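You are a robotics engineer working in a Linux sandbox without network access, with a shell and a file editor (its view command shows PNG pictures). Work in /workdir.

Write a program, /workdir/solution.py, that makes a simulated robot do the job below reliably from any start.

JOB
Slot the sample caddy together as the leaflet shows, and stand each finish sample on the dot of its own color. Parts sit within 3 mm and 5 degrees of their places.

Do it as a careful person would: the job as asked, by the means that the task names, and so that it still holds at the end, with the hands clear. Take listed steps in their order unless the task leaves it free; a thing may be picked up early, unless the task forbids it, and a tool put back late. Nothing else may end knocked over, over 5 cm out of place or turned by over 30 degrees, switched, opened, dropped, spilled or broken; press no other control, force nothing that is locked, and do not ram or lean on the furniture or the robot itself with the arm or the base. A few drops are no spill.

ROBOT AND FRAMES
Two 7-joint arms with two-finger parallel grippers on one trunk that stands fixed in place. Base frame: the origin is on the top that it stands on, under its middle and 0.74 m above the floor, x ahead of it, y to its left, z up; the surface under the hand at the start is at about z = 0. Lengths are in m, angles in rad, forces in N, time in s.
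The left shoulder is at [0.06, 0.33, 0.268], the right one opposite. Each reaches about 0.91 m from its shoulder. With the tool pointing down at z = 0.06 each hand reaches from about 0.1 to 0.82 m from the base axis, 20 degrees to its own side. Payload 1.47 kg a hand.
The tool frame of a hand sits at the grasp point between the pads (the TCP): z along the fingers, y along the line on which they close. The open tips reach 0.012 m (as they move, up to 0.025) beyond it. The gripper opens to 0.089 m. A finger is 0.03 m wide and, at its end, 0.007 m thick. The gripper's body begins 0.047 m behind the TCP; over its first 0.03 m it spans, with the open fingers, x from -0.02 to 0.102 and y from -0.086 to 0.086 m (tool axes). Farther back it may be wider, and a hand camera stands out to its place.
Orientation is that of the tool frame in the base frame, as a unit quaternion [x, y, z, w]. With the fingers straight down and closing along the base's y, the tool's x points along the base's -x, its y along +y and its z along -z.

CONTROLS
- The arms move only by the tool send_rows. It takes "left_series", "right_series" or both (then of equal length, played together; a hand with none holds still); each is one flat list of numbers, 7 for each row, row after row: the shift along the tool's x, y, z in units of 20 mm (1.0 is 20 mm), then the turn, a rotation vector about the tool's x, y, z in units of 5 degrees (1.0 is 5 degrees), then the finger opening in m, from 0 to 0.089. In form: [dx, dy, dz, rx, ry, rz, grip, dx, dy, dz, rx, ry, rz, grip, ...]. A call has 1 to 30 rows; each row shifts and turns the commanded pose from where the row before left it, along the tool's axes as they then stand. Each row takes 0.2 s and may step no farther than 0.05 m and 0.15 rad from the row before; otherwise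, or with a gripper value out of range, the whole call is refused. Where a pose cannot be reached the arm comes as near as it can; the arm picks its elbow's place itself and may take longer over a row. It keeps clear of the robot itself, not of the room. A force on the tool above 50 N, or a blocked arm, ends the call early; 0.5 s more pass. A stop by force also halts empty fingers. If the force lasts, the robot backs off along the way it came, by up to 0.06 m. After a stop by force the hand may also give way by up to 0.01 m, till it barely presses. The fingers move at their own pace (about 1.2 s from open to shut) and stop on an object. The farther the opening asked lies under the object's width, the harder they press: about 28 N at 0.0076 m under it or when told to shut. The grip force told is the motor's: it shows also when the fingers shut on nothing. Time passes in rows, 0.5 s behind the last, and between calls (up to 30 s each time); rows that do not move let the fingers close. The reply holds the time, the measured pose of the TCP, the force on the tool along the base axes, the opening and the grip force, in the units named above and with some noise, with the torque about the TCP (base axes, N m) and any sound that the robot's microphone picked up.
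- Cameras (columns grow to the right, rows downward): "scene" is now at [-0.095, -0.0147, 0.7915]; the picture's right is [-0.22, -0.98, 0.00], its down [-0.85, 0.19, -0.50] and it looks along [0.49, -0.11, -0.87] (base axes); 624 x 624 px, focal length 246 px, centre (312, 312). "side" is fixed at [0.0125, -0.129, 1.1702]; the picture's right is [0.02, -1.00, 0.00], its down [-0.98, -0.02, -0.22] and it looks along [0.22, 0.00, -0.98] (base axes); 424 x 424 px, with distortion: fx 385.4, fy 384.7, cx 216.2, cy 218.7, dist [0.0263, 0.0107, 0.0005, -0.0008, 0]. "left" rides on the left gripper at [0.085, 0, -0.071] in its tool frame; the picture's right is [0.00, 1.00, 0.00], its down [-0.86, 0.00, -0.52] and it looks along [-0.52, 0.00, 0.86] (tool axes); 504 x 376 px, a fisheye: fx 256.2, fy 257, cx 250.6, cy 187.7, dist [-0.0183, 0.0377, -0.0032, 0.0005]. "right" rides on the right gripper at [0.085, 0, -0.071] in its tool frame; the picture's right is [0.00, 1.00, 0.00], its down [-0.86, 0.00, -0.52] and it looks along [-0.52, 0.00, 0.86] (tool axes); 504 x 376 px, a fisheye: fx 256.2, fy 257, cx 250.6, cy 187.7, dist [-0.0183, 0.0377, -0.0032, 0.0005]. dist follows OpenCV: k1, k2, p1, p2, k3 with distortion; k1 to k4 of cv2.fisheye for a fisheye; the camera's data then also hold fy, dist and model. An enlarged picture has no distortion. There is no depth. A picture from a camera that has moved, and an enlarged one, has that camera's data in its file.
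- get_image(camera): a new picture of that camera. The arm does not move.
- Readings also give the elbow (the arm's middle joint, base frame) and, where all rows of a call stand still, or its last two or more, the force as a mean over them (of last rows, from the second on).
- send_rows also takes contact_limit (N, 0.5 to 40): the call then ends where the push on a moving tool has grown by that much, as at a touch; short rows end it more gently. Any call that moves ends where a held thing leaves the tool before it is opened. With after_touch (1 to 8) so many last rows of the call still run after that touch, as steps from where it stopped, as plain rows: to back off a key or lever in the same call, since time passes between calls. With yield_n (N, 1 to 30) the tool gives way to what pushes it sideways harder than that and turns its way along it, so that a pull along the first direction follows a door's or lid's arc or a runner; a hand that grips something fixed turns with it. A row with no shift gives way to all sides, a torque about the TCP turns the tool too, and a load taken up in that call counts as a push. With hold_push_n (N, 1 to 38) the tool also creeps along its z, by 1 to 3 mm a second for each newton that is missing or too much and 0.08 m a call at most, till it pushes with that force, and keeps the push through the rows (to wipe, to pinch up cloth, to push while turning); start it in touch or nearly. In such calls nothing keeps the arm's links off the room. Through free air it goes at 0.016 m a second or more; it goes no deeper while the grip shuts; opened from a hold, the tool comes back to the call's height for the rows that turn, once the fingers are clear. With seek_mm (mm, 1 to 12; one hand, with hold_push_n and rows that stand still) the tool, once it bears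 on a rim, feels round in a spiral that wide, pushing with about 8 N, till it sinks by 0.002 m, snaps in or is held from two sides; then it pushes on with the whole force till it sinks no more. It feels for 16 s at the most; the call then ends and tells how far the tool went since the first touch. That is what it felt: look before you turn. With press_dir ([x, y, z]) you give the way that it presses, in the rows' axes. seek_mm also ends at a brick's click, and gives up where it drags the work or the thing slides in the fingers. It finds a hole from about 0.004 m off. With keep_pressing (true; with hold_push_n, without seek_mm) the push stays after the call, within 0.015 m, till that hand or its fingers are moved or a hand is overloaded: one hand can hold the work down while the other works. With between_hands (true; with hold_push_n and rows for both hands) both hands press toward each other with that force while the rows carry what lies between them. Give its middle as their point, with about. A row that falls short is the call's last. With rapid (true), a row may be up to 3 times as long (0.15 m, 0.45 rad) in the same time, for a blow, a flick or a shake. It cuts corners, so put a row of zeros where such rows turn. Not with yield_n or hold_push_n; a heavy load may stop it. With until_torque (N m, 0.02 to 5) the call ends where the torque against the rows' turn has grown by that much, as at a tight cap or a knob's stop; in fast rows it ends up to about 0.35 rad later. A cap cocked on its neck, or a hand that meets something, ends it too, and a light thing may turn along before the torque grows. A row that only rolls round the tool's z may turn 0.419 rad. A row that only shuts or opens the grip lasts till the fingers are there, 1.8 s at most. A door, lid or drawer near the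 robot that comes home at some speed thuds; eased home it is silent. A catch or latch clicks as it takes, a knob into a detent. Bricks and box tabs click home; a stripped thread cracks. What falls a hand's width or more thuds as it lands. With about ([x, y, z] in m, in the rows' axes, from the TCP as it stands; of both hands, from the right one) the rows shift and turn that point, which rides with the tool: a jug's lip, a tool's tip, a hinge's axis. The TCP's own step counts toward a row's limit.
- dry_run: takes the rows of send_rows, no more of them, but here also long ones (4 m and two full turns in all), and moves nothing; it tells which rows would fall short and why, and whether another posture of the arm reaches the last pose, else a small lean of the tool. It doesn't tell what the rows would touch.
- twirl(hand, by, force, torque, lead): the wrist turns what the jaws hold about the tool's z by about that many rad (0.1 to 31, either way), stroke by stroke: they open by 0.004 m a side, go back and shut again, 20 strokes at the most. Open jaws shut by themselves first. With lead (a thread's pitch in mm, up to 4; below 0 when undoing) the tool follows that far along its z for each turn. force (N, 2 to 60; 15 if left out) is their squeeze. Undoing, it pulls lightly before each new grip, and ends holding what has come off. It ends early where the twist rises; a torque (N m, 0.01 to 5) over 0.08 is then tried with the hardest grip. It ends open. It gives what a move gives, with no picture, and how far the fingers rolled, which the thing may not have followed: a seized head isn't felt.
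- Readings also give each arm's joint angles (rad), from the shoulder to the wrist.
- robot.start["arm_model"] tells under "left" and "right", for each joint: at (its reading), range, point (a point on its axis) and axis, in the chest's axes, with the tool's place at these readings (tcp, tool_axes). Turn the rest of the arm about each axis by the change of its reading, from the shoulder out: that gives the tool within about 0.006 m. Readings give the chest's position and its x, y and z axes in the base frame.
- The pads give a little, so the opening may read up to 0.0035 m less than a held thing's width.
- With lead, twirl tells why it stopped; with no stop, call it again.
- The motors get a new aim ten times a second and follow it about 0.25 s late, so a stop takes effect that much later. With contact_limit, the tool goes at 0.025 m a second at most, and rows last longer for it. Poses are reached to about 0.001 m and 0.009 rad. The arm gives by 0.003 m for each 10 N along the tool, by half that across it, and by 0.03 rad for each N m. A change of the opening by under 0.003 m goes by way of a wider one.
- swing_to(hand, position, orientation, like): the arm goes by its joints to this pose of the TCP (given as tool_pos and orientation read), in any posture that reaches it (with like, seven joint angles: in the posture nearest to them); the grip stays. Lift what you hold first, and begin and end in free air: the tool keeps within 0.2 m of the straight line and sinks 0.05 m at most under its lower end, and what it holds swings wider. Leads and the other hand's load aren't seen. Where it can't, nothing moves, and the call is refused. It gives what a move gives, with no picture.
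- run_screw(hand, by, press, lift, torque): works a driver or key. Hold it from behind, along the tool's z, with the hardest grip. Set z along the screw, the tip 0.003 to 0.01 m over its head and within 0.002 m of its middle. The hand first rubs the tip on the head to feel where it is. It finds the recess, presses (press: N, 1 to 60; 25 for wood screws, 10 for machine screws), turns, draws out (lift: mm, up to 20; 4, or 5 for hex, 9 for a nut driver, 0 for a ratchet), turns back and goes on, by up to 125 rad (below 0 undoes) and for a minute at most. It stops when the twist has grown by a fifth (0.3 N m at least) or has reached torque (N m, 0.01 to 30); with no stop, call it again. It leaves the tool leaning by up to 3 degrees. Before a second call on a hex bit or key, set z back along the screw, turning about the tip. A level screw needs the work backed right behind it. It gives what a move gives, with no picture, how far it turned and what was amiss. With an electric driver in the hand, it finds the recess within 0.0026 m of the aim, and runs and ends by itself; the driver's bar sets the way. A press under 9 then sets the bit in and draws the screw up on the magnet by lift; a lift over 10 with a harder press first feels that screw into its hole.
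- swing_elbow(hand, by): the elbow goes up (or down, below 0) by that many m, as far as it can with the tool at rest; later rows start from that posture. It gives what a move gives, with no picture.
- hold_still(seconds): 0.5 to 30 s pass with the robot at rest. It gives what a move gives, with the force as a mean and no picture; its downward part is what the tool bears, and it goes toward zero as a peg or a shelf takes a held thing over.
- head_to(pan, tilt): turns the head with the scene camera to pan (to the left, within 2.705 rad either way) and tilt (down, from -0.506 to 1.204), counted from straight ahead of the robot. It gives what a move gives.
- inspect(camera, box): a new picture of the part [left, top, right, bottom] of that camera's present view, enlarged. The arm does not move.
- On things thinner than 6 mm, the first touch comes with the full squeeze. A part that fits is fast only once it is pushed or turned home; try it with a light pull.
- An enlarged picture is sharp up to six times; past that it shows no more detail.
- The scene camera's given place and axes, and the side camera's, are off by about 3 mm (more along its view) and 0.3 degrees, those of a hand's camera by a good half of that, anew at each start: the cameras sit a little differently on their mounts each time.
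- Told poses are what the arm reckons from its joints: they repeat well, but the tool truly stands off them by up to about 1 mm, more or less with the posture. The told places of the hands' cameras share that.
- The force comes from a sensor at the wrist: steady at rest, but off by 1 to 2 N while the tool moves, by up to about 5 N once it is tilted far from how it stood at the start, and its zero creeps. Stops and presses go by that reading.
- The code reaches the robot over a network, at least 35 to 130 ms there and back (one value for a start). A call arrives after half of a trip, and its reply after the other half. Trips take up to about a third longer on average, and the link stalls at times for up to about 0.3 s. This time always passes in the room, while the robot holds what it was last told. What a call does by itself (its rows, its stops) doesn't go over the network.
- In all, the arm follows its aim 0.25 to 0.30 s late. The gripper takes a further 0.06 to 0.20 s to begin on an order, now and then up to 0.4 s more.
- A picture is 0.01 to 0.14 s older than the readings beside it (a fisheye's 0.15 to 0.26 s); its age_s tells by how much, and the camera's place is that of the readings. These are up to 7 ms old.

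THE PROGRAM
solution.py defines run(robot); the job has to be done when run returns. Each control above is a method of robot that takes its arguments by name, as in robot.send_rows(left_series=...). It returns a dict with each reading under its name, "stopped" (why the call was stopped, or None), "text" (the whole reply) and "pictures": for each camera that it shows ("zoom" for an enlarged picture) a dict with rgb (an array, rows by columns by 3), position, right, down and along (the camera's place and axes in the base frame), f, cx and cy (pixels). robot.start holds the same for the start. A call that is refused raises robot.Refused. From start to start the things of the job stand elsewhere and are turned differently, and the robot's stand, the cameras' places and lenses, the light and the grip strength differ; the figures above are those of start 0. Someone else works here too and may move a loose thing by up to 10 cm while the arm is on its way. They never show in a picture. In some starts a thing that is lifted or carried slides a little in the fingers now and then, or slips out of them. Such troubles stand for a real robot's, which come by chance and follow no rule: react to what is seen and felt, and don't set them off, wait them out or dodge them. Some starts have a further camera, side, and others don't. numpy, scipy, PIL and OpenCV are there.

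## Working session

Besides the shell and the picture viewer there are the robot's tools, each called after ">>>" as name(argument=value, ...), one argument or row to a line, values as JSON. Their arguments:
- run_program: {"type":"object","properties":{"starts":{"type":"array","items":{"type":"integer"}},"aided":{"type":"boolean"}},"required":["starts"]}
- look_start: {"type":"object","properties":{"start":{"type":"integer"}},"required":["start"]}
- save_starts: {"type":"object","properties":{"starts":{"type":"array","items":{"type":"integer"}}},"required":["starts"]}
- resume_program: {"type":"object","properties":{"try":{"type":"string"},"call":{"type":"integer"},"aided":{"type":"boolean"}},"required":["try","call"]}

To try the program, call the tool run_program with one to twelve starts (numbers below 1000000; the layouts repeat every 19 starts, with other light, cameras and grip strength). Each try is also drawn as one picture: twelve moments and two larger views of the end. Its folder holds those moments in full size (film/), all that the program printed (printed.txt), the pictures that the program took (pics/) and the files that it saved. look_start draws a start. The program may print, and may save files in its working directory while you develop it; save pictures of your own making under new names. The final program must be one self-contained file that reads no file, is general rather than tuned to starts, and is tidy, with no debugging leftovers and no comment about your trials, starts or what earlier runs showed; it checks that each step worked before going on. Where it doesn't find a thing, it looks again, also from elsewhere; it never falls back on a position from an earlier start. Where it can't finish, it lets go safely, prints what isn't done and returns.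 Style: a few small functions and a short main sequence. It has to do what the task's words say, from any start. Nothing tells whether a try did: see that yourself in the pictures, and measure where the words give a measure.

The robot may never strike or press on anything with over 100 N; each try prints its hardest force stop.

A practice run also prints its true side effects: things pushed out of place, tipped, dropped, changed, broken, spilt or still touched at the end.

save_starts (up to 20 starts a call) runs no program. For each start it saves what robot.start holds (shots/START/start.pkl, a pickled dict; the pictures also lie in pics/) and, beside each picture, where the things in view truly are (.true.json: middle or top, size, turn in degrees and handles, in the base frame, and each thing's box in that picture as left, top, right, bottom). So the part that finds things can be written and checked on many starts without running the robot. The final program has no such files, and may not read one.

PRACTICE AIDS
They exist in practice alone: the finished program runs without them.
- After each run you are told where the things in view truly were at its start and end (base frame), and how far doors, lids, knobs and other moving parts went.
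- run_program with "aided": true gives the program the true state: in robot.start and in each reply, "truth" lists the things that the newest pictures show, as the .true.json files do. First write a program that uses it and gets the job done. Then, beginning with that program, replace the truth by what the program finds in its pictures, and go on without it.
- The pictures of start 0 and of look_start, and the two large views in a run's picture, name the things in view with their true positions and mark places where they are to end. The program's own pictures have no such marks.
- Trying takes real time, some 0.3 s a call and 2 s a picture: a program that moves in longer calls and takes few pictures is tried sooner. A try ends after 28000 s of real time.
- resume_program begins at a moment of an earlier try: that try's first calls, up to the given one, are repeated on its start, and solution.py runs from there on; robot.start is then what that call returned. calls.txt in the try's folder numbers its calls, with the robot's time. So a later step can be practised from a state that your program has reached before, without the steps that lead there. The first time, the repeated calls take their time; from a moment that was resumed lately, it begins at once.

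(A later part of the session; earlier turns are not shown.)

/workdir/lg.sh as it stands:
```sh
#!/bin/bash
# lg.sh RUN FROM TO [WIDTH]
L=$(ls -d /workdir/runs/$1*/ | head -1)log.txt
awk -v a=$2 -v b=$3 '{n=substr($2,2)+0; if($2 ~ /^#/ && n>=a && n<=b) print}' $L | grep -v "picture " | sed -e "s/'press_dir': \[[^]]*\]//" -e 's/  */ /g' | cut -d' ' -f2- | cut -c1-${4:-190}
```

>>> run_program(
  starts=[60,61,62,63,64,65,66,67,68,69,70,71],
)

```text
start 60: the program ran to its end; ended at 780 s after 477 calls; force stops 0; side effects: none; picture: runs/019_start60/film.png
truly, at the start (base frame, m): short divider middle [0.372, 0.298, 0.036], turned -6.0 degrees; short divider middle [0.376, 0.337, 0.036], turned -6.0 degrees; short divider middle [0.38, 0.377, 0.036], turned -6.0 degrees; short divider middle [0.384, 0.417, 0.036], turned -6.0 degrees; long side middle [0.333, -0.075, 0.031], turned -6.0 degrees; long side middle [0.328, -0.12, 0.031], turned -6.0 degrees; handle panel middle [0.323, -0.165, 0.069], turned -6.0 degrees; corner clip middle [0.195, 0.058, 0.011], turned 117.0 degrees; corner clip middle [0.16, -0.042, 0.011], turned -54.0 degrees; corner clip middle [0.132, -0.145, 0.011], turned -25.0 degrees; corner clip middle [0.131, -0.232, 0.011], turned 122.0 degrees; white finish sample middle [0.272, -0.272, 0.04], turned -57.0 degrees; yellow finish sample middle [0.339, 0.508, 0.04], turned 89.0 degrees; red finish sample middle [0.511, -0.199, 0.04], turned 30.0 degrees; grey finish sample middle [0.21, 0.13, 0.04], turned 101.0 degrees; brown finish sample middle [0.5, 0.131, 0.04], turned 95.0 degrees
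truly, at the end (base frame, m): short divider middle [0.343, 0.018, 0.04], turned -6.0 degrees; short divider middle [0.35, 0.081, 0.04], turned -6.0 degrees; short divider middle [0.356, 0.145, 0.04], turned -6.0 degrees; short divider middle [0.363, 0.209, 0.04], turned -6.0 degrees; long side middle [0.407, 0.108, 0.045], turned 84.0 degrees; long side middle [0.298, 0.119, 0.045], turned -96.0 degrees; handle panel middle [0.353, 0.113, 0.083], turned 84.0 degrees; corner clip middle [0.418, 0.203, 0.069], turned 174.0 degrees; corner clip middle [0.288, 0.024, 0.069], turned 175.0 degrees; corner clip middle [0.398, 0.012, 0.069], turned -6.0 degrees; corner clip middle [0.308, 0.215, 0.069], turned 84.0 degrees; white finish sample middle [0.332, 0.179, 0.06], turned -36.0 degrees; yellow finish sample middle [0.325, 0.116, 0.06], turned 50.0 degrees; red finish sample middle [0.318, 0.052, 0.06], turned 76.0 degrees; grey finish sample middle [0.387, 0.174, 0.06], turned 61.0 degrees; brown finish sample middle [0.379, 0.111, 0.06], turned 58.0 degrees
calls
[477]
cpu
80
40 #180 SLID (FAILED-like) long side [-0.56  0.    1.08  0.   -0.99  0.  ]
44 #223 take FAILED the corner clip is not where it was
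56 #318 SLID (FAILED-like) corner clip [ 0.    0.   -3.88  0.    0.    0.  ]

start 61: the program ran to its end; ended at 677 s after 402 calls; force stops 0; side effects: none; picture: runs/019_start61/film.png
truly, at the start (base frame, m): short divider middle [0.372, 0.298, 0.036], turned -6.0 degrees; short divider middle [0.376, 0.337, 0.036], turned -6.0 degrees; short divider middle [0.38, 0.377, 0.036], turned -6.0 degrees; short divider middle [0.384, 0.417, 0.036], turned -6.0 degrees; long side middle [0.333, -0.075, 0.031], turned -6.0 degrees; long side middle [0.328, -0.12, 0.031], turned -6.0 degrees; handle panel middle [0.323, -0.165, 0.069], turned -6.0 degrees; corner clip middle [0.082, -0.078, 0.011], turned -39.0 degrees; corner clip middle [0.023, -0.196, 0.011], turned 89.0 degrees; corner clip middle [0.138, -0.205, 0.011], turned -159.0 degrees; corner clip middle [0.221, -0.021, 0.011], turned -65.0 degrees; white finish sample middle [0.254, -0.298, 0.04], turned 30.0 degrees; yellow finish sample middle [0.199, 0.592, 0.04], turned -60.0 degrees; red finish sample middle [0.499, -0.019, 0.04], turned -180.0 degrees; grey finish sample middle [0.634, 0.489, 0.04], turned 46.0 degrees; brown finish sample middle [0.53, -0.169, 0.04], turned 129.0 degrees
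truly, at the end (base frame, m): short divider middle [0.343, 0.019, 0.04], turned -6.0 degrees; short divider middle [0.349, 0.082, 0.04], turned -6.0 degrees; short divider middle [0.356, 0.146, 0.04], turned -6.0 degrees; short divider middle [0.362, 0.209, 0.04], turned -6.0 degrees; long side middle [0.407, 0.108, 0.045], turned 84.0 degrees; long side middle [0.298, 0.12, 0.045], turned 84.0 degrees; handle panel middle [0.352, 0.114, 0.083], turned 84.0 degrees; corner clip middle [0.397, 0.012, 0.069], turned -6.0 degrees; corner clip middle [0.308, 0.216, 0.069], turned 84.0 degrees; corner clip middle [0.288, 0.025, 0.069], turned 84.0 degrees; corner clip middle [0.417, 0.203, 0.069], turned -6.0 degrees; white finish sample middle [0.254, -0.298, 0.04], turned 30.0 degrees; yellow finish sample middle [0.199, 0.592, 0.04], turned -60.0 degrees; red finish sample middle [0.499, -0.019, 0.04], turned -180.0 degrees; grey finish sample middle [0.387, 0.175, 0.06], turned -72.0 degrees; brown finish sample middle [0.381, 0.112, 0.06], turned -161.0 degrees
Stopped: no grip serves for the finish sample. Not placed: finish sample, finish sample, finish sample, finish sample, finish sample.
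calls
[402]
cpu
105
42 #164 SLID (FAILED-like) long side [-2.02  0.   -2.81  0.    3.91  0.  ]
46 #191 SLID (FAILED-like) long side [-3.65  0.   -5.97  0.    4.64  0.  ]
73 #311 take FAILED the corner clip is not where it was
79 #346 take FAILED the finish sample is not where it was
96 #401 next_move FAILED no grip serves for the finish sample
100 #401 next_move FAILED no grip serves for the finish sample
91 #401 next_move FAILED no grip serves for the finish sample
98 #401 next_move FAILED no grip serves for the finish sample
102 #401 next_move FAILED no grip serves for the finish sample
87 #401 take FAILED something is in the way of the finish sample
105 #401 next_move FAILED no grip serves for the finish sample
93 #401 next_move FAILED no grip serves for the finish sample

start 62: the program ran to its end; ended at 950 s after 603 calls; force stops 0; side effects: none; picture: runs/019_start62/film.png
truly, at the start (base frame, m): short divider middle [0.372, 0.198, 0.036], turned -6.0 degrees; short divider middle [0.376, 0.237, 0.036], turned -6.0 degrees; short divider middle [0.38, 0.277, 0.036], turned -6.0 degrees; short divider middle [0.384, 0.317, 0.036], turned -6.0 degrees; long side middle [0.333, -0.175, 0.031], turned -6.0 degrees; long side middle [0.328, -0.22, 0.031], turned -6.0 degrees; handle panel middle [0.323, -0.265, 0.069], turned -6.0 degrees; corner clip middle [0.057, -0.191, 0.011], turned -169.0 degrees; corner clip middle [0.18, -0.281, 0.011], turned -82.0 degrees; corner clip middle [0.195, -0.454, 0.011], turned -152.0 degrees; corner clip middle [0.203, -0.386, 0.011], turned 46.0 degrees; white finish sample middle [0.477, -0.293, 0.04], turned 4.0 degrees; yellow finish sample middle [0.233, 0.276, 0.04], turned 75.0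 degrees; red finish sample middle [0.488, -0.196, 0.04], turned 85.0 degrees; grey finish sample middle [0.302, 0.41, 0.04], turned -3.0 degrees; brown finish sample middle [0.598, 0.261, 0.04], turned 43.0 degrees
truly, at the end (base frame, m): short divider middle [0.344, -0.081, 0.04], turned -6.0 degrees; short divider middle [0.351, -0.017, 0.04], turned -6.0 degrees; short divider middle [0.357, 0.046, 0.04], turned -6.0 degrees; short divider middle [0.364, 0.11, 0.04], turned 174.0 degrees; long side middle [0.409, 0.008, 0.045], turned 84.0 degrees; long side middle [0.299, 0.02, 0.045], turned 84.0 degrees; handle panel middle [0.354, 0.014, 0.083], turned 84.0 degrees; corner clip middle [0.419, 0.104, 0.069], turned -96.0 degrees; corner clip middle [0.289, -0.076, 0.069], turned -96.0 degrees; corner clip middle [0.31, 0.115, 0.069], turned -6.0 degrees; corner clip middle [0.399, -0.087, 0.069], turned 84.0 degrees; white finish sample middle [0.332, 0.082, 0.06], turned -94.0 degrees; yellow finish sample middle [0.327, 0.018, 0.06], turned 88.0 degrees; red finish sample middle [0.32, -0.045, 0.06], turned 110.0 degrees; grey finish sample middle [0.389, 0.076, 0.06], turned -13.0 degrees; brown finish sample middle [0.381, 0.013, 0.06], turned -73.0 degrees
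calls
[603]
cpu
91
35 #134 SLID (FAILED-like) short divider [ 2.2   0.    4.82  0.   -0.35  0.  ]
39 #156 put FAILED the short divider does not go in
41 #186 put FAILED the short divider does not go in
42 #216 put FAILED the short divider does not go in
46 #240 SLID (FAILED-like) short divider [-3.03  0.    2.71  0.    1.63  0.  ]
66 #391 SLID (FAILED-like) corner clip [-0.  0. -3.  0.  0.  0.]

start 63: the program ran to its end; ended at 28 s after 18 calls; force stops 0; side effects: none; picture: runs/019_start63/film.png
truly, at the start (base frame, m): short divider middle [0.422, 0.348, 0.036], turned -6.0 degrees; short divider middle [0.426, 0.387, 0.036], turned -6.0 degrees; short divider middle [0.43, 0.427, 0.036], turned -6.0 degrees; short divider middle [0.434, 0.467, 0.036], turned -6.0 degrees; long side middle [0.383, -0.025, 0.031], turned -6.0 degrees; long side middle [0.378, -0.07, 0.031], turned -6.0 degrees; handle panel middle [0.373, -0.115, 0.069], turned -6.0 degrees; corner clip middle [0.137, -0.061, 0.011], turned 108.0 degrees; corner clip middle [0.121, 0.095, 0.011], turned 53.0 degrees; corner clip middle [0.199, 0.086, 0.011], turned 16.0 degrees; corner clip middle [0.134, -0.243, 0.011], turned -124.0 degrees; white finish sample middle [0.338, -0.225, 0.04], turned -99.0 degrees; yellow finish sample middle [0.556, 0.495, 0.04], turned 108.0 degrees; red finish sample middle [0.55, -0.023, 0.04], turned 24.0 degrees; grey finish sample middle [0.252, 0.422, 0.04], turned -31.0 degrees; brown finish sample middle [0.547, 0.12, 0.04], turned 147.0 degrees
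truly, at the end (base frame, m): short divider middle [0.422, 0.348, 0.036], turned -6.0 degrees; short divider middle [0.426, 0.387, 0.036], turned -6.0 degrees; short divider middle [0.43, 0.427, 0.036], turned -6.0 degrees; short divider middle [0.434, 0.467, 0.036], turned -6.0 degrees; long side middle [0.383, -0.025, 0.031], turned -6.0 degrees; long side middle [0.378, -0.07, 0.031], turned -6.0 degrees; handle panel middle [0.373, -0.115, 0.069], turned -6.0 degrees; corner clip middle [0.137, -0.061, 0.011], turned 108.0 degrees; corner clip middle [0.121, 0.095, 0.011], turned 53.0 degrees; corner clip middle [0.199, 0.086, 0.011], turned 16.0 degrees; corner clip middle [0.134, -0.243, 0.011], turned -124.0 degrees; white finish sample middle [0.338, -0.225, 0.04], turned -99.0 degrees; yellow finish sample middle [0.556, 0.495, 0.04], turned 108.0 degrees; red finish sample middle [0.55, -0.023, 0.04], turned 24.0 degrees; grey finish sample middle [0.252, 0.422, 0.04], turned -31.0 degrees; brown finish sample middle [0.547, 0.12, 0.04], turned 147.0 degrees
Stopped: the left hand camera does not see the base. Not placed: short divider, short divider, short divider, short divider, long side, long side, handle panel, corner clip, corner clip, corner clip, corner clip, finish sample, finish sample, finish sample, finish sample, finish sample, finish sample.
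calls
[18]
cpu
5
5 #17 prepare FAILED the left hand camera does not see the base
5 #17 calibrate FAILED the left hand camera does not see the base

start 64: the program ran to its end; ended at 857 s after 502 calls; force stops 0; side effects: none; picture: runs/019_start64/film.png
truly, at the start (base frame, m): short divider middle [0.372, 0.298, 0.036], turned -6.0 degrees; short divider middle [0.376, 0.337, 0.036], turned -6.0 degrees; short divider middle [0.38, 0.377, 0.036], turned -6.0 degrees; short divider middle [0.384, 0.417, 0.036], turned -6.0 degrees; long side middle [0.333, -0.075, 0.031], turned -6.0 degrees; long side middle [0.328, -0.12, 0.031], turned -6.0 degrees; handle panel middle [0.323, -0.165, 0.069], turned -6.0 degrees; corner clip middle [0.142, 0.035, 0.011], turned 22.0 degrees; corner clip middle [0.304, -0.315, 0.011], turned 70.0 degrees; corner clip middle [0.271, -0.241, 0.011], turned -91.0 degrees; corner clip middle [0.056, 0.074, 0.011], turned 101.0 degrees; white finish sample middle [0.073, -0.077, 0.04], turned 126.0 degrees; yellow finish sample middle [0.506, 0.487, 0.04], turned -4.0 degrees; red finish sample middle [0.406, -0.275, 0.04], turned -37.0 degrees; grey finish sample middle [0.059, 0.202, 0.04], turned 22.0 degrees; brown finish sample middle [0.547, 0.293, 0.04], turned -140.0 degrees
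truly, at the end (base frame, m): short divider middle [0.363, 0.209, 0.04], turned -6.0 degrees; short divider middle [0.357, 0.145, 0.04], turned -6.0 degrees; short divider middle [0.35, 0.081, 0.04], turned -6.0 degrees; short divider middle [0.343, 0.018, 0.04], turned -6.0 degrees; long side middle [0.408, 0.108, 0.045], turned 84.0 degrees; long side middle [0.299, 0.119, 0.045], turned -96.0 degrees; handle panel middle [0.353, 0.113, 0.083], turned 84.0 degrees; corner clip middle [0.417, 0.203, 0.069], turned -6.0 degrees; corner clip middle [0.309, 0.215, 0.069], turned 174.0 degrees; corner clip middle [0.398, 0.012, 0.069], turned -96.0 degrees; corner clip middle [0.289, 0.024, 0.069], turned -6.0 degrees; white finish sample middle [0.073, -0.077, 0.04], turned 126.0 degrees; yellow finish sample middle [0.506, 0.487, 0.04], turned -4.0 degrees; red finish sample middle [0.406, -0.275, 0.04], turned -37.0 degrees; grey finish sample middle [0.388, 0.174, 0.06], turned 77.0 degrees; brown finish sample middle [0.382, 0.111, 0.06], turned 113.0 degrees
Stopped: not all parts are found. Not placed: finish sample, finish sample, finish sample, finish sample, finish sample.
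calls
[501]
cpu
161
39 #151 SLID (FAILED-like) long side [-0.62  0.   -0.02  0.    2.1   0.  ]
63 #299 put FAILED swing_to was refused: it found no way there; nothing moved
76 #370 take FAILED the finish sample is not where it was
161 #499 survey FAILED not all parts are found

start 65: the program ran to its end; ended at 47 s after 31 calls; force stops 0; side effects: none; picture: runs/019_start65/film.png
truly, at the start (base frame, m): short divider middle [0.372, 0.398, 0.036], turned -6.0 degrees; short divider middle [0.376, 0.437, 0.036], turned -6.0 degrees; short divider middle [0.38, 0.477, 0.036], turned -6.0 degrees; short divider middle [0.384, 0.517, 0.036], turned -6.0 degrees; long side middle [0.333, 0.025, 0.031], turned -6.0 degrees; long side middle [0.328, -0.02, 0.031], turned -6.0 degrees; handle panel middle [0.323, -0.065, 0.069], turned -6.0 degrees; corner clip middle [0.055, -0.149, 0.011], turned -7.0 degrees; corner clip middle [0.274, -0.127, 0.011], turned 144.0 degrees; corner clip middle [0.182, -0.149, 0.011], turned 27.0 degrees; corner clip middle [0.096, 0.004, 0.011], turned -163.0 degrees; white finish sample middle [0.491, -0.135, 0.04], turned 37.0 degrees; yellow finish sample middle [0.354, 0.734, 0.04], turned 94.0 degrees; red finish sample middle [0.51, 0.02, 0.04], turned 177.0 degrees; grey finish sample middle [0.208, 0.351, 0.04], turned -24.0 degrees; brown finish sample middle [0.507, 0.259, 0.04], turned -95.0 degrees
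truly, at the end (base frame, m): short divider middle [0.372, 0.398, 0.036], turned -6.0 degrees; short divider middle [0.376, 0.437, 0.036], turned -6.0 degrees; short divider middle [0.38, 0.477, 0.036], turned -6.0 degrees; short divider middle [0.384, 0.517, 0.036], turned -6.0 degrees; long side middle [0.333, 0.025, 0.031], turned -6.0 degrees; long side middle [0.328, -0.02, 0.031], turned -6.0 degrees; handle panel middle [0.323, -0.065, 0.069], turned -6.0 degrees; corner clip middle [0.055, -0.149, 0.011], turned -7.0 degrees; corner clip middle [0.274, -0.127, 0.011], turned 144.0 degrees; corner clip middle [0.182, -0.149, 0.011], turned 27.0 degrees; corner clip middle [0.096, 0.004, 0.011], turned -163.0 degrees; white finish sample middle [0.491, -0.135, 0.04], turned 37.0 degrees; yellow finish sample middle [0.354, 0.734, 0.04], turned 94.0 degrees; red finish sample middle [0.51, 0.02, 0.04], turned 177.0 degrees; grey finish sample middle [0.208, 0.351, 0.04], turned -24.0 degrees; brown finish sample middle [0.507, 0.259, 0.04], turned -95.0 degrees
Stopped: the right hand camera does not see the base. Not placed: short divider, short divider, short divider, short divider, long side, long side, handle panel, corner clip, corner clip, corner clip, corner clip, finish sample, finish sample, finish sample, finish sample, finish sample, finish sample.
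calls
[31]
cpu
6
6 #30 prepare FAILED the right hand camera does not see the base
6 #30 calibrate FAILED the right hand camera does not see the base

start 66: the program ran to its end; ended at 713 s after 464 calls; force stops 0; side effects: none; picture: runs/019_start66/film.png
truly, at the start (base frame, m): short divider middle [0.422, 0.348, 0.036], turned -6.0 degrees; short divider middle [0.426, 0.387, 0.036], turned -6.0 degrees; short divider middle [0.43, 0.427, 0.036], turned -6.0 degrees; short divider middle [0.434, 0.467, 0.036], turned -6.0 degrees; long side middle [0.383, -0.025, 0.031], turned -6.0 degrees; long side middle [0.378, -0.07, 0.031], turned -6.0 degrees; handle panel middle [0.373, -0.115, 0.069], turned -6.0 degrees; corner clip middle [0.201, 0.085, 0.011], turned 86.0 degrees; corner clip middle [0.153, -0.216, 0.011], turned 111.0 degrees; corner clip middle [0.232, 0.005, 0.011], turned 26.0 degrees; corner clip middle [0.187, -0.101, 0.011], turned -83.0 degrees; white finish sample middle [0.546, -0.107, 0.04], turned 50.0 degrees; yellow finish sample middle [0.284, 0.413, 0.04], turned 143.0 degrees; red finish sample middle [0.549, 0.137, 0.04], turned 144.0 degrees; grey finish sample middle [0.37, 0.66, 0.04], turned 63.0 degrees; brown finish sample middle [0.575, 0.396, 0.04], turned 116.0 degrees
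truly, at the end (base frame, m): short divider middle [0.404, 0.261, 0.04], turned -6.0 degrees; short divider middle [0.398, 0.197, 0.04], turned -6.0 degrees; short divider middle [0.391, 0.134, 0.04], turned -6.0 degrees; short divider middle [0.385, 0.07, 0.04], turned -6.0 degrees; long side middle [0.449, 0.16, 0.045], turned 84.0 degrees; long side middle [0.34, 0.171, 0.045], turned 84.0 degrees; handle panel middle [0.394, 0.165, 0.083], turned 84.0 degrees; corner clip middle [0.459, 0.256, 0.069], turned 84.0 degrees; corner clip middle [0.331, 0.076, 0.069], turned 175.0 degrees; corner clip middle [0.44, 0.065, 0.069], turned -6.0 degrees; corner clip middle [0.35, 0.267, 0.069], turned -6.0 degrees; white finish sample middle [0.372, 0.233, 0.06], turned -45.0 degrees; yellow finish sample middle [0.367, 0.169, 0.06], turned -159.0 degrees; red finish sample middle [0.36, 0.106, 0.06], turned -158.0 degrees; grey finish sample middle [0.427, 0.227, 0.06], turned -68.0 degrees; brown finish sample middle [0.421, 0.163, 0.06], turned 75.0 degrees
calls
[464]
cpu
79

start 67: the program ran to its end; ended at 778 s after 475 calls; force stops 0; side effects: none; picture: runs/019_start67/film.png
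truly, at the start (base frame, m): short divider middle [0.372, 0.198, 0.036], turned -6.0 degrees; short divider middle [0.376, 0.237, 0.036], turned -6.0 degrees; short divider middle [0.38, 0.277, 0.036], turned -6.0 degrees; short divider middle [0.384, 0.317, 0.036], turned -6.0 degrees; long side middle [0.333, -0.175, 0.031], turned -6.0 degrees; long side middle [0.328, -0.22, 0.031], turned -6.0 degrees; handle panel middle [0.323, -0.265, 0.069], turned -6.0 degrees; corner clip middle [0.226, -0.319, 0.011], turned 148.0 degrees; corner clip middle [0.202, -0.431, 0.011], turned -141.0 degrees; corner clip middle [0.286, -0.329, 0.011], turned -64.0 degrees; corner clip middle [0.174, -0.253, 0.011], turned 176.0 degrees; white finish sample middle [0.512, -0.338, 0.04], turned -163.0 degrees; yellow finish sample middle [0.147, 0.096, 0.04], turned 104.0 degrees; red finish sample middle [0.491, -0.084, 0.04], turned -93.0 degrees; grey finish sample middle [0.338, 0.446, 0.04], turned -127.0 degrees; brown finish sample middle [0.496, 0.021, 0.04], turned -65.0 degrees
truly, at the end (base frame, m): short divider middle [0.343, -0.082, 0.04], turned -6.0 degrees; short divider middle [0.35, -0.018, 0.04], turned -6.0 degrees; short divider middle [0.356, 0.045, 0.04], turned -6.0 degrees; short divider middle [0.363, 0.109, 0.04], turned -6.0 degrees; long side middle [0.408, 0.008, 0.045], turned -96.0 degrees; long side middle [0.298, 0.019, 0.045], turned 84.0 degrees; handle panel middle [0.353, 0.014, 0.083], turned 84.0 degrees; corner clip middle [0.308, 0.114, 0.069], turned 174.0 degrees; corner clip middle [0.418, 0.103, 0.069], turned -96.0 degrees; corner clip middle [0.398, -0.088, 0.069], turned -6.0 degrees; corner clip middle [0.288, -0.076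, 0.069], turned 84.0 degrees; white finish sample middle [0.332, 0.08, 0.06], turned 9.0 degrees; yellow finish sample middle [0.326, 0.017, 0.06], turned 92.0 degrees; red finish sample middle [0.318, -0.047, 0.06], turned -61.0 degrees; grey finish sample middle [0.387, 0.074, 0.06], turned -160.0 degrees; brown finish sample middle [0.38, 0.011, 0.06], turned -90.0 degrees
calls
[475]
cpu
83
42 #187 SLID (FAILED-like) long side [-0.04  0.    2.48  0.   -0.92  0.  ]

start 68: the program ran to its end; ended at 799 s after 485 calls; force stops 0; side effects: none; picture: runs/019_start68/film.png
truly, at the start (base frame, m): short divider middle [0.422, 0.348, 0.036], turned -6.0 degrees; short divider middle [0.426, 0.387, 0.036], turned -6.0 degrees; short divider middle [0.43, 0.427, 0.036], turned -6.0 degrees; short divider middle [0.434, 0.467, 0.036], turned -6.0 degrees; long side middle [0.383, -0.025, 0.031], turned -6.0 degrees; long side middle [0.378, -0.07, 0.031], turned -6.0 degrees; handle panel middle [0.373, -0.115, 0.069], turned -6.0 degrees; corner clip middle [0.172, 0.031, 0.011], turned 97.0 degrees; corner clip middle [0.318, -0.252, 0.011], turned -47.0 degrees; corner clip middle [0.204, -0.275, 0.011], turned -116.0 degrees; corner clip middle [0.12, 0.028, 0.011], turned 78.0 degrees; white finish sample middle [0.419, -0.203, 0.04], turned -70.0 degrees; yellow finish sample middle [0.261, 0.288, 0.04], turned -83.0 degrees; red finish sample middle [0.548, 0.332, 0.04], turned -80.0 degrees; grey finish sample middle [0.304, 0.661, 0.04], turned 81.0 degrees; brown finish sample middle [0.552, 0.172, 0.04], turned 97.0 degrees
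truly, at the end (base frame, m): short divider middle [0.393, 0.067, 0.04], turned -6.0 degrees; short divider middle [0.4, 0.131, 0.04], turned -6.0 degrees; short divider middle [0.407, 0.195, 0.04], turned -6.0 degrees; short divider middle [0.413, 0.259, 0.04], turned -6.0 degrees; long side middle [0.458, 0.157, 0.045], turned 84.0 degrees; long side middle [0.348, 0.169, 0.045], turned -96.0 degrees; handle panel middle [0.403, 0.163, 0.083], turned 84.0 degrees; corner clip middle [0.468, 0.253, 0.069], turned 174.0 degrees; corner clip middle [0.358, 0.264, 0.069], turned -96.0 degrees; corner clip middle [0.339, 0.073, 0.069], turned -96.0 degrees; corner clip middle [0.449, 0.061, 0.069], turned 84.0 degrees; white finish sample middle [0.381, 0.23, 0.06], turned -16.0 degrees; yellow finish sample middle [0.375, 0.167, 0.06], turned 160.0 degrees; red finish sample middle [0.37, 0.103, 0.06], turned -174.0 degrees; grey finish sample middle [0.437, 0.223, 0.06], turned 26.0 degrees; brown finish sample middle [0.43, 0.16, 0.06], turned -105.0 degrees
calls
[485]
cpu
91
78 #421 take FAILED the finish sample is not where it was

start 69: the program ran to its end; ended at 791 s after 483 calls; force stops 0; side effects: none; picture: runs/019_start69/film.png
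truly, at the start (base frame, m): short divider middle [0.372, 0.198, 0.036], turned -6.0 degrees; short divider middle [0.376, 0.237, 0.036], turned -6.0 degrees; short divider middle [0.38, 0.277, 0.036], turned -6.0 degrees; short divider middle [0.384, 0.317, 0.036], turned -6.0 degrees; long side middle [0.333, -0.175, 0.031], turned -6.0 degrees; long side middle [0.328, -0.22, 0.031], turned -6.0 degrees; handle panel middle [0.323, -0.265, 0.069], turned -6.0 degrees; corner clip middle [0.061, -0.219, 0.011], turned 23.0 degrees; corner clip middle [0.26, -0.446, 0.011], turned 177.0 degrees; corner clip middle [0.172, -0.089, 0.011], turned -27.0 degrees; corner clip middle [0.073, -0.166, 0.011], turned -159.0 degrees; white finish sample middle [0.306, -0.39, 0.04], turned 96.0 degrees; yellow finish sample middle [0.467, 0.376, 0.04], turned -146.0 degrees; red finish sample middle [0.495, -0.052, 0.04], turned 59.0 degrees; grey finish sample middle [0.164, 0.306, 0.04], turned 17.0 degrees; brown finish sample middle [0.554, 0.25, 0.04], turned 76.0 degrees
truly, at the end (base frame, m): short divider middle [0.354, 0.108, 0.04], turned -6.0 degrees; short divider middle [0.348, 0.045, 0.04], turned -6.0 degrees; short divider middle [0.341, -0.019, 0.04], turned -6.0 degrees; short divider middle [0.335, -0.083, 0.04], turned 174.0 degrees; long side middle [0.399, 0.007, 0.045], turned 84.0 degrees; long side middle [0.29, 0.018, 0.045], turned 84.0 degrees; handle panel middle [0.345, 0.013, 0.083], turned 84.0 degrees; corner clip middle [0.389, -0.089, 0.069], turned 84.0 degrees; corner clip middle [0.28, -0.077, 0.069], turned -96.0 degrees; corner clip middle [0.409, 0.103, 0.069], turned -6.0 degrees; corner clip middle [0.3, 0.113, 0.069],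 turned 174.0 degrees; white finish sample middle [0.323, 0.08, 0.06], turned -156.0 degrees; yellow finish sample middle [0.317, 0.016, 0.06], turned 143.0 degrees; red finish sample middle [0.311, -0.048, 0.06], turned -6.0 degrees; grey finish sample middle [0.378, 0.072, 0.06], turned 51.0 degrees; brown finish sample middle [0.371, 0.01, 0.06], turned -5.0 degrees
calls
[483]
cpu
97
44 #158 SLID (FAILED-like) long side [-0.85  0.   -1.97  0.    2.89  0.  ]
49 #188 SLID (FAILED-like) long side [ 0.65  0.    2.11  0.   -0.98  0.  ]
69 #333 SLID (FAILED-like) finish sample [ 0.   0.  -8.1  0.   0.   0. ]
77 #376 take FAILED the finish sample is not where it was

start 70: the program ran to its end; ended at 803 s after 488 calls; force stops 0; side effects: none; picture: runs/019_start70/film.png
truly, at the start (base frame, m): short divider middle [0.372, 0.098, 0.036], turned -6.0 degrees; short divider middle [0.376, 0.137, 0.036], turned -6.0 degrees; short divider middle [0.38, 0.177, 0.036], turned -6.0 degrees; short divider middle [0.384, 0.217, 0.036], turned -6.0 degrees; long side middle [0.333, -0.275, 0.031], turned -6.0 degrees; long side middle [0.328, -0.32, 0.031], turned -6.0 degrees; handle panel middle [0.323, -0.365, 0.069], turned -6.0 degrees; corner clip middle [0.151, -0.248, 0.011], turned -86.0 degrees; corner clip middle [0.167, -0.067, 0.011], turned -168.0 degrees; corner clip middle [0.179, -0.335, 0.011], turned -139.0 degrees; corner clip middle [0.06, -0.432, 0.011], turned 26.0 degrees; white finish sample middle [0.321, -0.555, 0.04], turned 157.0 degrees; yellow finish sample middle [0.252, 0.312, 0.04], turned -21.0 degrees; red finish sample middle [0.294, -0.449, 0.04], turned 74.0 degrees; grey finish sample middle [0.217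, 0.207, 0.04], turned -98.0 degrees; brown finish sample middle [0.202, 0.055, 0.04], turned 155.0 degrees
truly, at the end (base frame, m): short divider middle [0.344, -0.182, 0.04], turned -6.0 degrees; short divider middle [0.35, -0.118, 0.04], turned -6.0 degrees; short divider middle [0.357, -0.055, 0.04], turned -6.0 degrees; short divider middle [0.363, 0.009, 0.04], turned -6.0 degrees; long side middle [0.408, -0.092, 0.045], turned 84.0 degrees; long side middle [0.299, -0.081, 0.045], turned 84.0 degrees; handle panel middle [0.353, -0.086, 0.083], turned 84.0 degrees; corner clip middle [0.29, -0.176, 0.069], turned 174.0 degrees; corner clip middle [0.417, 0.003, 0.069], turned 174.0 degrees; corner clip middle [0.308, 0.015, 0.069], turned 174.0 degrees; corner clip middle [0.398, -0.188, 0.069], turned -6.0 degrees; white finish sample middle [0.332, -0.02, 0.06], turned 2.0 degrees; yellow finish sample middle [0.325, -0.084, 0.06], turned -70.0 degrees; red finish sample middle [0.319, -0.147, 0.06], turned 136.0 degrees; grey finish sample middle [0.385, -0.026, 0.06], turned -20.0 degrees; brown finish sample middle [0.38, -0.089, 0.06], turned 94.0 degrees
calls
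[488]
cpu
92
63 #307 take FAILED the left hand is held up on its way

start 71: the program ran to its end; ended at 765 s after 479 calls; force stops 0; side effects: none; picture: runs/019_start71/film.png
truly, at the start (base frame, m): short divider middle [0.322, 0.048, 0.036], turned -6.0 degrees; short divider middle [0.326, 0.087, 0.036], turned -6.0 degrees; short divider middle [0.33, 0.127, 0.036], turned -6.0 degrees; short divider middle [0.334, 0.167, 0.036], turned -6.0 degrees; long side middle [0.283, -0.325, 0.031], turned -6.0 degrees; long side middle [0.278, -0.37, 0.031], turned -6.0 degrees; handle panel middle [0.273, -0.415, 0.069], turned -6.0 degrees; corner clip middle [0.039, -0.515, 0.011], turned -13.0 degrees; corner clip middle [0.231, -0.521, 0.011], turned 122.0 degrees; corner clip middle [0.043, -0.152, 0.011], turned -146.0 degrees; corner clip middle [-0.046, -0.45, 0.011], turned -1.0 degrees; white finish sample middle [0.183, -0.643, 0.04], turned 30.0 degrees; yellow finish sample middle [0.209, 0.188, 0.04], turned -44.0 degrees; red finish sample middle [0.112, -0.097, 0.04], turned 145.0 degrees; grey finish sample middle [0.283, 0.283, 0.04], turned -112.0 degrees; brown finish sample middle [0.454, -0.102, 0.04], turned -13.0 degrees
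truly, at the end (base frame, m): short divider middle [0.293, -0.232, 0.04], turned -6.0 degrees; short divider middle [0.299, -0.168, 0.04], turned -6.0 degrees; short divider middle [0.306, -0.104, 0.04], turned -6.0 degrees; short divider middle [0.312, -0.04, 0.04], turned -6.0 degrees; long side middle [0.357, -0.141, 0.045], turned 84.0 degrees; long side middle [0.248, -0.13, 0.045], turned 84.0 degrees; handle panel middle [0.302, -0.136, 0.083], turned 84.0 degrees; corner clip middle [0.347, -0.237, 0.069], turned -6.0 degrees; corner clip middle [0.258, -0.035, 0.069], turned 174.0 degrees; corner clip middle [0.367, -0.046, 0.069], turned -96.0 degrees; corner clip middle [0.238, -0.225, 0.069], turned 84.0 degrees; white finish sample middle [0.28, -0.069, 0.06], turned 144.0 degrees; yellow finish sample middle [0.275, -0.133, 0.06], turned -32.0 degrees; red finish sample middle [0.268, -0.197, 0.06], turned -167.0 degrees; grey finish sample middle [0.336, -0.076, 0.06], turned 156.0 degrees; brown finish sample middle [0.33, -0.138, 0.06], turned -47.0 degrees
calls
[479]
cpu
87
```

```bash
cd /workdir && ./lg.sh 019_start63 0 20 230; echo; ./lg.sh 019_start65 0 32 230 | grep -v "swing_to"; grep -h "refine calibrate " runs/019_*/log.txt runs/018_*/log.txt | grep -v scene | sed -e 's/.*share/share/' | cut -c1-40
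```

```text
#1 swing_to left 3.0 [565. 352. 609.7] F [0.2, 0.2, -0.1] gap 0.0888 0.1 
#2 swing_to left 5.3 [605.5 140.5 780.6] F [0.0, 0.1, 0.1] gap 0.0888 0.1 
#3 swing_to right 7.7 [ 605.9 -140.3 780.5] F [-0.5, 0.7, 1.0] gap 0.0888 0.0 
#4 locate base [395.5 162.8 20. -0. 0. -5.47] share 0.92 shown 1.00 close 0.83 moved [ 6.59 6.75 -0. -0. 0. 0.19]
#6 swing_to left 11.6 [395.3 162.6 259.7] F [-0.1, 0.0, 0.0] gap 0.0888 0.1 
#9 swing_to left 15.6 [395.2 162.7 259.7] F [0.1, 0.0, -0.1] gap 0.0888 0.0 
#12 swing_to left 19.5 [395.5 162.7 259.7] F [-0.2, 0.0, 0.0] gap 0.0888 0.1 
#15 swing_to left 23.5 [395.5 162.4 260.2] F [0.2, 0.1, 0.1] gap 0.0888 0.2 
#17 locate base [404.53 161.77 20. 0. 0. -6.07] share 1.00 shown 0.98 close 0.94 moved [ 9.08 -0.17 -0. 0. 0. -0.6 ]
#17 refine calibrate base [404.55 160.15 20. 0. 0. -6.06] share 0.64 shown 0.99 close 0.60 moved [ 0.19 -1.61 -0. 0. -0. 0.01]
#17 calibrate FAILED the left hand camera does not see the base
#17 prepare FAILED the left hand camera does not see the base
#18 swing_to left 27.6 [605.9 140. 780.8] F [0.2, 0.0, 0.1] gap 0.0888 0.1 

#3 locate base [351.36 216.07 20. 0. -0. -5.69] share 0.86 shown 1.00 close 0.83 moved [ 1.95 -0.04 -0. 0. -0. 2.92]
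#16 locate base [351.45 214.17 20. -0. -0. -5.89] share 1.00 shown 0.97 close 0.72 moved [ 0.27 -1.88 0. -0. -0. -0.19]
#16 refine calibrate base [352.2 213.8 20. -0. -0. -5.84] share 1.00 shown 0.98 close 0.97 moved [ 0.79 -0.29 0. 0. 0. 0.05]
#16 calibrate left base [352.2 213.8 20. -0. -0. -5.84] mount [ 0.64 -0.2 2.87 0.03 -0.03 -0.03]
#30 locate base [350.92 218.36 20. -0. 0. -5.93] share 1.00 shown 1.00 close 0.87 moved [-1.74 4.41 -0. -0. 0. -0.1 ]
#30 refine calibrate base [349.39 218.55 20. -0. -0. -5.89] share 0.55 shown 0.99 close 0.53 moved [-1.55 0.02 -0. 0. -0. 0.04]
#30 calibrate FAILED the right hand camera does not see the base
#30 prepare FAILED the right hand camera does not see the base
share 1.00 shown 1.00 close 0.97 moved [
share 1.00 shown 0.99 close 0.96 moved [
share 1.00 shown 0.99 close 0.97 moved [
share 1.00 shown 0.99 close 0.98 moved [
share 1.00 shown 1.00 close 0.97 moved [
share 1.00 shown 1.00 close 0.96 moved [
share 0.64 shown 0.99 close 0.60 moved [
share 1.00 shown 1.00 close 0.97 moved [
share 1.00 shown 0.99 close 0.97 moved [
share 1.00 shown 0.98 close 0.97 moved [
share 0.55 shown 0.99 close 0.53 moved [
share 1.00 shown 0.98 close 0.97 moved [
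share 1.00 shown 1.00 close 0.98 moved [
share 1.00 shown 1.00 close 0.96 moved [
share 1.00 shown 1.00 close 0.97 moved [
share 1.00 shown 0.99 close 0.97 moved [
share 1.00 shown 1.00 close 0.98 moved [
share 1.00 shown 1.00 close 0.96 moved [
share 1.00 shown 1.00 close 0.97 moved [
share 1.00 shown 1.00 close 0.97 moved [
share 1.00 shown 1.00 close 0.97 moved [
share 1.00 shown 1.00 close 0.97 moved [
share 1.00 shown 1.00 close 0.95 moved [
share 1.00 shown 1.00 close 0.97 moved [
share 1.00 shown 0.99 close 0.97 moved [
share 1.00 shown 1.00 close 0.96 moved [
share 1.00 shown 1.00 close 0.96 moved [
share 1.00 shown 1.00 close 0.97 moved [
share 1.00 shown 1.00 close 0.98 moved [
share 1.00 shown 0.99 close 0.97 moved [
share 1.00 shown 1.00 close 0.96 moved [
share 1.00 shown 1.00 close 0.93 moved [
share 1.00 shown 1.00 close 0.96 moved [
share 1.00 shown 1.00 close 0.98 moved [
share 1.00 shown 0.99 close 0.96 moved [
```

```bash
cd /workdir && ./lg.sh 019_start61 325 402 200 | grep -v "swing_to\|next_move" | tail -62; grep -A24 "prepare" runs/019_start61/log.txt | grep "sample\|dot"
```

```text
#350 search corner clip [559.47 312.96 -0. 0. 0. 91.75] share 0.68 shown 0.61
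#351 send_rows left 582.5 [698.1 510.3 131.6] F [0.1, -0.7, 0.3] gap 0.0548 0.1 {'contact_limit': 6} 
#353 refine track finish sample [698.37 510.65 0.03 0.33 -0.05 -30.89] share 0.94 shown 0.99 close 0.82 moved [-0.09 0.1 0.02 0.2 0.01 -0.52]
#354 send_rows left 586.1 [697.8 510. 86.4] F [0.2, -0.4, 0.1] gap 0.0548 0.1 {'contact_limit': 6} 
#355 send_rows left 588.1 [698. 510.1 87.1] F [0.2, -0.6, 0.3] gap 0.0447 26.8 
#356 send_rows left 590.0 [698.3 510.1 257.7] F [0.2, -0.6, -0.7] gap 0.0447 26.6 
#361 refine track finish sample [ 386.82 175.78 170.72 0.21 0.15 -156.05] share 0.90 shown 0.90 close 0.75 moved [ 0. 0.1 0.6 -0. -0. 0.01]
#361 refine measure_held finish sample [ 386.76 175.79 170.13 0.2 0.25 -156.06] share 0.87 shown 0.97 close 0.65 moved [ 0.06 0.06 0.01 -0.08 0.01 0. ]
#361 refine track caddy [353.05 114.51 20.95 0.1 -0.07 -5.94] share 0.92 shown 0.81 close 0.75 moved [ 0.27 0.1 0.95 0.11 -0.06 0.06]
#361 line_up tool off home [ -0.26 0.27 -148.94 0.01 0.02 0.16] lag [-0.05 0.15 -0.03 0. 0.12 0.1 ]
#362 send_rows left 599.2 [387.2 175.4 173.9] F [0.1, -0.7, -0.6] gap 0.0447 27.2 {'contact_limit': 6} 
#365 refine track finish sample [ 387.26 175.98 88.14 0.18 0.25 -156.07] share 0.85 shown 0.88 close 0.72 moved [-0. 0.01 0.72 -0.08 -0. 0.01]
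#365 locate finish sample [ 387.26 175.98 88.14 0.18 0.26 -156.07] share 0.85 shown 0.88 close 0.72 moved [-0. 0.01 0.72 -0.08 -0. 0.01]
#365 refine measure_held finish sample [ 387.24 175.9 87.43 0.24 0.04 -156.05] share 0.81 shown 0.94 close 0.68 moved [0.06 0.08 0.02 0.08 0.01 0.03]
#365 refine track caddy [353.05 114.38 20.79 0.15 -0.14 -5.97] share 0.91 shown 0.82 close 0.73 moved [ 0.01 -0.12 0.79 0.16 -0.14 -0.03]
#365 line_up tool off home [ 0.49 -0.33 -66.01 -0.15 -0.07 0.1 ] lag [0.25 0.21 0.06 0.01 0.02 0.16]
#366 send_rows left 604.6 [387.4 175. 107.1] F [0.1, -0.3, 0.8] gap 0.0447 27.0 {'contact_limit': 8} stopped in row 4 (left hand): touch 
#366 lower True off [ 0.41 0.01 -0.99]
#367 send_rows left 605.6 [387.3 175. 107. ] F [0.1, -0.5, -0.1] gap 0.0515 0.1 
#368 send_rows left 606.9 [386.4 175. 193.1] F [-0.1, -0.4, -0.3] gap 0.0515 0.1 
#368 put done
#371 refine track caddy [353.09 114.41 20.82 0.01 -0.18 -5.93] share 0.92 shown 0.90 close 0.73 moved [ 0.05 0.03 0.82 0.02 -0.18 0.04]
#371 refine track finish sample [ 387.91 175.65 20.94 0.25 -0.05 -155.98] share 0.94 shown 0.60 close 0.81 moved [-0.95 -0.05 -0. 0. 0. -0.05]
#371 is_seated True
#371 ===== 12 finish sample
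#371 plan finish sample at [ 531.33 -169.44 -0. 0.1 ] arm right grip [-0. 0. 87. 0. 0. 0.] q [ 0.32 0.08 0.01 1.87 -0. 1.2 1.9 ] cost 9 [-0.26 -0.61 -0.82]
#374 send_rows right 615.1 [ 531.2 -170. 257. ] F [0.1, 0.0, -0.5] gap 0.0548 0.1 
#376 refine track finish sample [ 530.52 -168.42 -0.04 0.1 0.03 95.84] share 0.97 shown 0.97 close 0.81 moved [ 1.02 0.81 -0.04 0.08 -0.04 5.74]
#376 search corner clip [555.16 235.3 0. 0. -0. 1.1 ] share 0.68 shown 0.59
#377 send_rows right 622.3 [ 530.2 -168.6 132. ] F [0.2, 0.0, -0.3] gap 0.0548 0.2 {'contact_limit': 6} 
#379 refine track finish sample [ 530.47 -168.31 -0.17 0.16 0.01 104.35] share 0.93 shown 0.99 close 0.80 moved [ 0.12 0.04 -0.13 0.02 -0.05 8.51]
#380 send_rows right 626.1 [ 530.3 -168.3 86.3] F [0.1, 0.2, 0.1] gap 0.0548 0.1 {'contact_limit': 6} 
#381 send_rows right 628.1 [ 530. -168.4 87.4] F [0.0, 0.2, 0.3] gap 0.0447 27.0 
#382 send_rows right 629.9 [ 530. -168.3 257.4] F [0.7, 0.2, -1.0] gap 0.0447 27.1 
#386 refine track finish sample [381.34 112. 169.82 0.1 -0.02 174.18] share 0.93 shown 0.86 close 0.74 moved [-0. 0.29 0.04 -0.06 -0. -0.02]
#386 refine measure_held finish sample [381.41 112.1 169.79 0.11 -0.18 174.2 ] share 0.88 shown 0.97 close 0.70 moved [-0.06 0.19 0. -0.16 -0.01 0. ]
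#386 refine track caddy [353.32 114.53 19.97 0.06 0.09 -5.97] share 0.85 shown 0.92 close 0.71 moved [ 0.21 0.14 -0.03 0.05 0.09 -0.04]
#386 locate caddy [353.32 114.53 19.97 0.06 0.09 -5.97] share 0.85 shown 0.92 close 0.71 moved [ 0.22 0.14 -0.03 0.05 0.1 -0.04]
#386 line_up tool off home [ -0.26 0.98 -149.91 0. 0.02 -0.12] lag [-0.24 0.21 0.16 -0.11 -0.06 -0.09]
#387 send_rows right 637.7 [380.2 112. 173.2] F [-0.2, 0.1, -1.2] gap 0.0447 26.9 {'contact_limit': 6} 
#390 refine track finish sample [381.68 112.52 86.13 0.13 0.29 174.16] share 0.72 shown 0.81 close 0.61 moved [-0. 0.61 -0.08 0.16 -0. -0.03]
#390 locate finish sample [381.67 112.5 86.15 0.14 0.3 174.16] share 0.71 shown 0.81 close 0.60 moved [-0. 0.63 -0.06 0.17 -0. -0.03]
#390 refine measure_held finish sample [381.76 112.51 86.2 0.16 0.31 174.17] share 0.76 shown 0.97 close 0.61 moved [-0.09 0.62 -0. 0.17 -0.02 -0.02]
#390 refine track caddy [353.39 114.43 20.18 0.1 0.14 -5.94] share 0.76 shown 0.89 close 0.66 moved [ 0.08 -0.09 0.18 0.09 0.14 0.03]
#390 locate caddy [353.41 114.42 20.19 0.09 0.13 -5.93] share 0.77 shown 0.89 close 0.66 moved [ 0.1 -0.1 0.19 0.09 0.13 0.04]
#390 line_up tool off home [ -0.44 -0.44 -65.71 -0.37 0.07 -0.08] lag [-0.38 0.08 0.09 0. 0.02 -0.12]
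#391 send_rows right 643.6 [380.6 111.8 107.4] F [-0.2, -0.1, 0.4] gap 0.0447 27.0 {'contact_limit': 8} stopped in row 4 (right hand): touch 
#391 lower True off [-0.08 -0.01 -0.29]
#392 send_rows right 644.6 [380.6 111.8 107.3] F [0.2, 0.3, -0.2] gap 0.0515 0.0 
#393 send_rows right 646.0 [380.8 111.7 193.6] F [0.2, 0.1, 0.2] gap 0.0515 0.1 
#393 put done
#396 refine track caddy [353.2 114.27 20.28 0.1 0.1 -5.99] share 0.83 shown 0.91 close 0.69 moved [-0.18 -0.18 0.28 0.09 0.1 -0.05]
#396 locate caddy [353.24 114.27 20.27 0.09 0.07 -6.01] share 0.81 shown 0.91 close 0.69 moved [-0.14 -0.17 0.27 0.09 0.07 -0.06]
#396 refine track finish sample [380.21 111.7 20.23 0.15 -0.15 174.01] share 0.73 shown 0.42 close 0.55 moved [ 0.37 -0.26 0. -0. 0. -0. ]
#396 locate finish sample [383.76 112.51 24.22 0.15 -0.15 173.94] share 0.67 shown 0.51 close 0.65 moved [-3.07 -1.44 -2. 0. 0. -0.07]
#396 is_seated False
#396 plan finish sample at [383.76 112.51 24.22 173.94] arm right grip [16.97 0. 79.97 0. 45. 0. ] q [ 0.55 0.41 0.08 1.57 0.71 1.49 -2.07] cost 25 [-0.26 -0.61 -0.82]
#399 send_rows right 655.5 [397.2 102.3 249.8] F [0.3, -0.1, 0.4] gap 0.0548 0.1 
#401 refine track finish sample [382.13 113.88 24.23 0.07 0.11 -36.06] share 0.62 shown 0.97 close 0.57 moved [-2.13 0.14 -0. -0. -0.01 -0. ]
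#401 locate finish sample [382.66 110.37 24.22 0.07 0.11 -36.06] share 0.68 shown 0.97 close 0.63 moved [ 0.36 -2.37 0. 0. -0.01 -0. ]
#401 search corner clip [-94.01 130.28 0. -0. -0. -3.19] share 0.58 shown 0.99
#401 take FAILED something is in the way of the finish sample
finish sample [500.36 -18.27   0.15] [-0.15 -0.85 -1.05]
finish sample [ 531.33 -169.44    0.1 ] [-0.26 -0.61 -0.82]
finish sample [552.28 405.8    0.25] [-0.62 -0.77 -0.89]
finish sample [634.76 489.44   0.  ] [ 0.   -0.16 -0.32]
finish sample [199.87 591.28   0.31] [ 0.38 -0.   -0.72]
finish sample [ 255.32 -296.87   -0.16] [0.55 0.38 0.22]
dot [ 0.15 -0.01 -0.16]
dot [-0.09 -0.49 -0.79]
dot [-0.45 -0.62 -0.74]
dot [0.62 0.44 0.28]
dot [ 0.58  0.24 -0.49]
dot [ 0.34 -0.39 -0.63]
```

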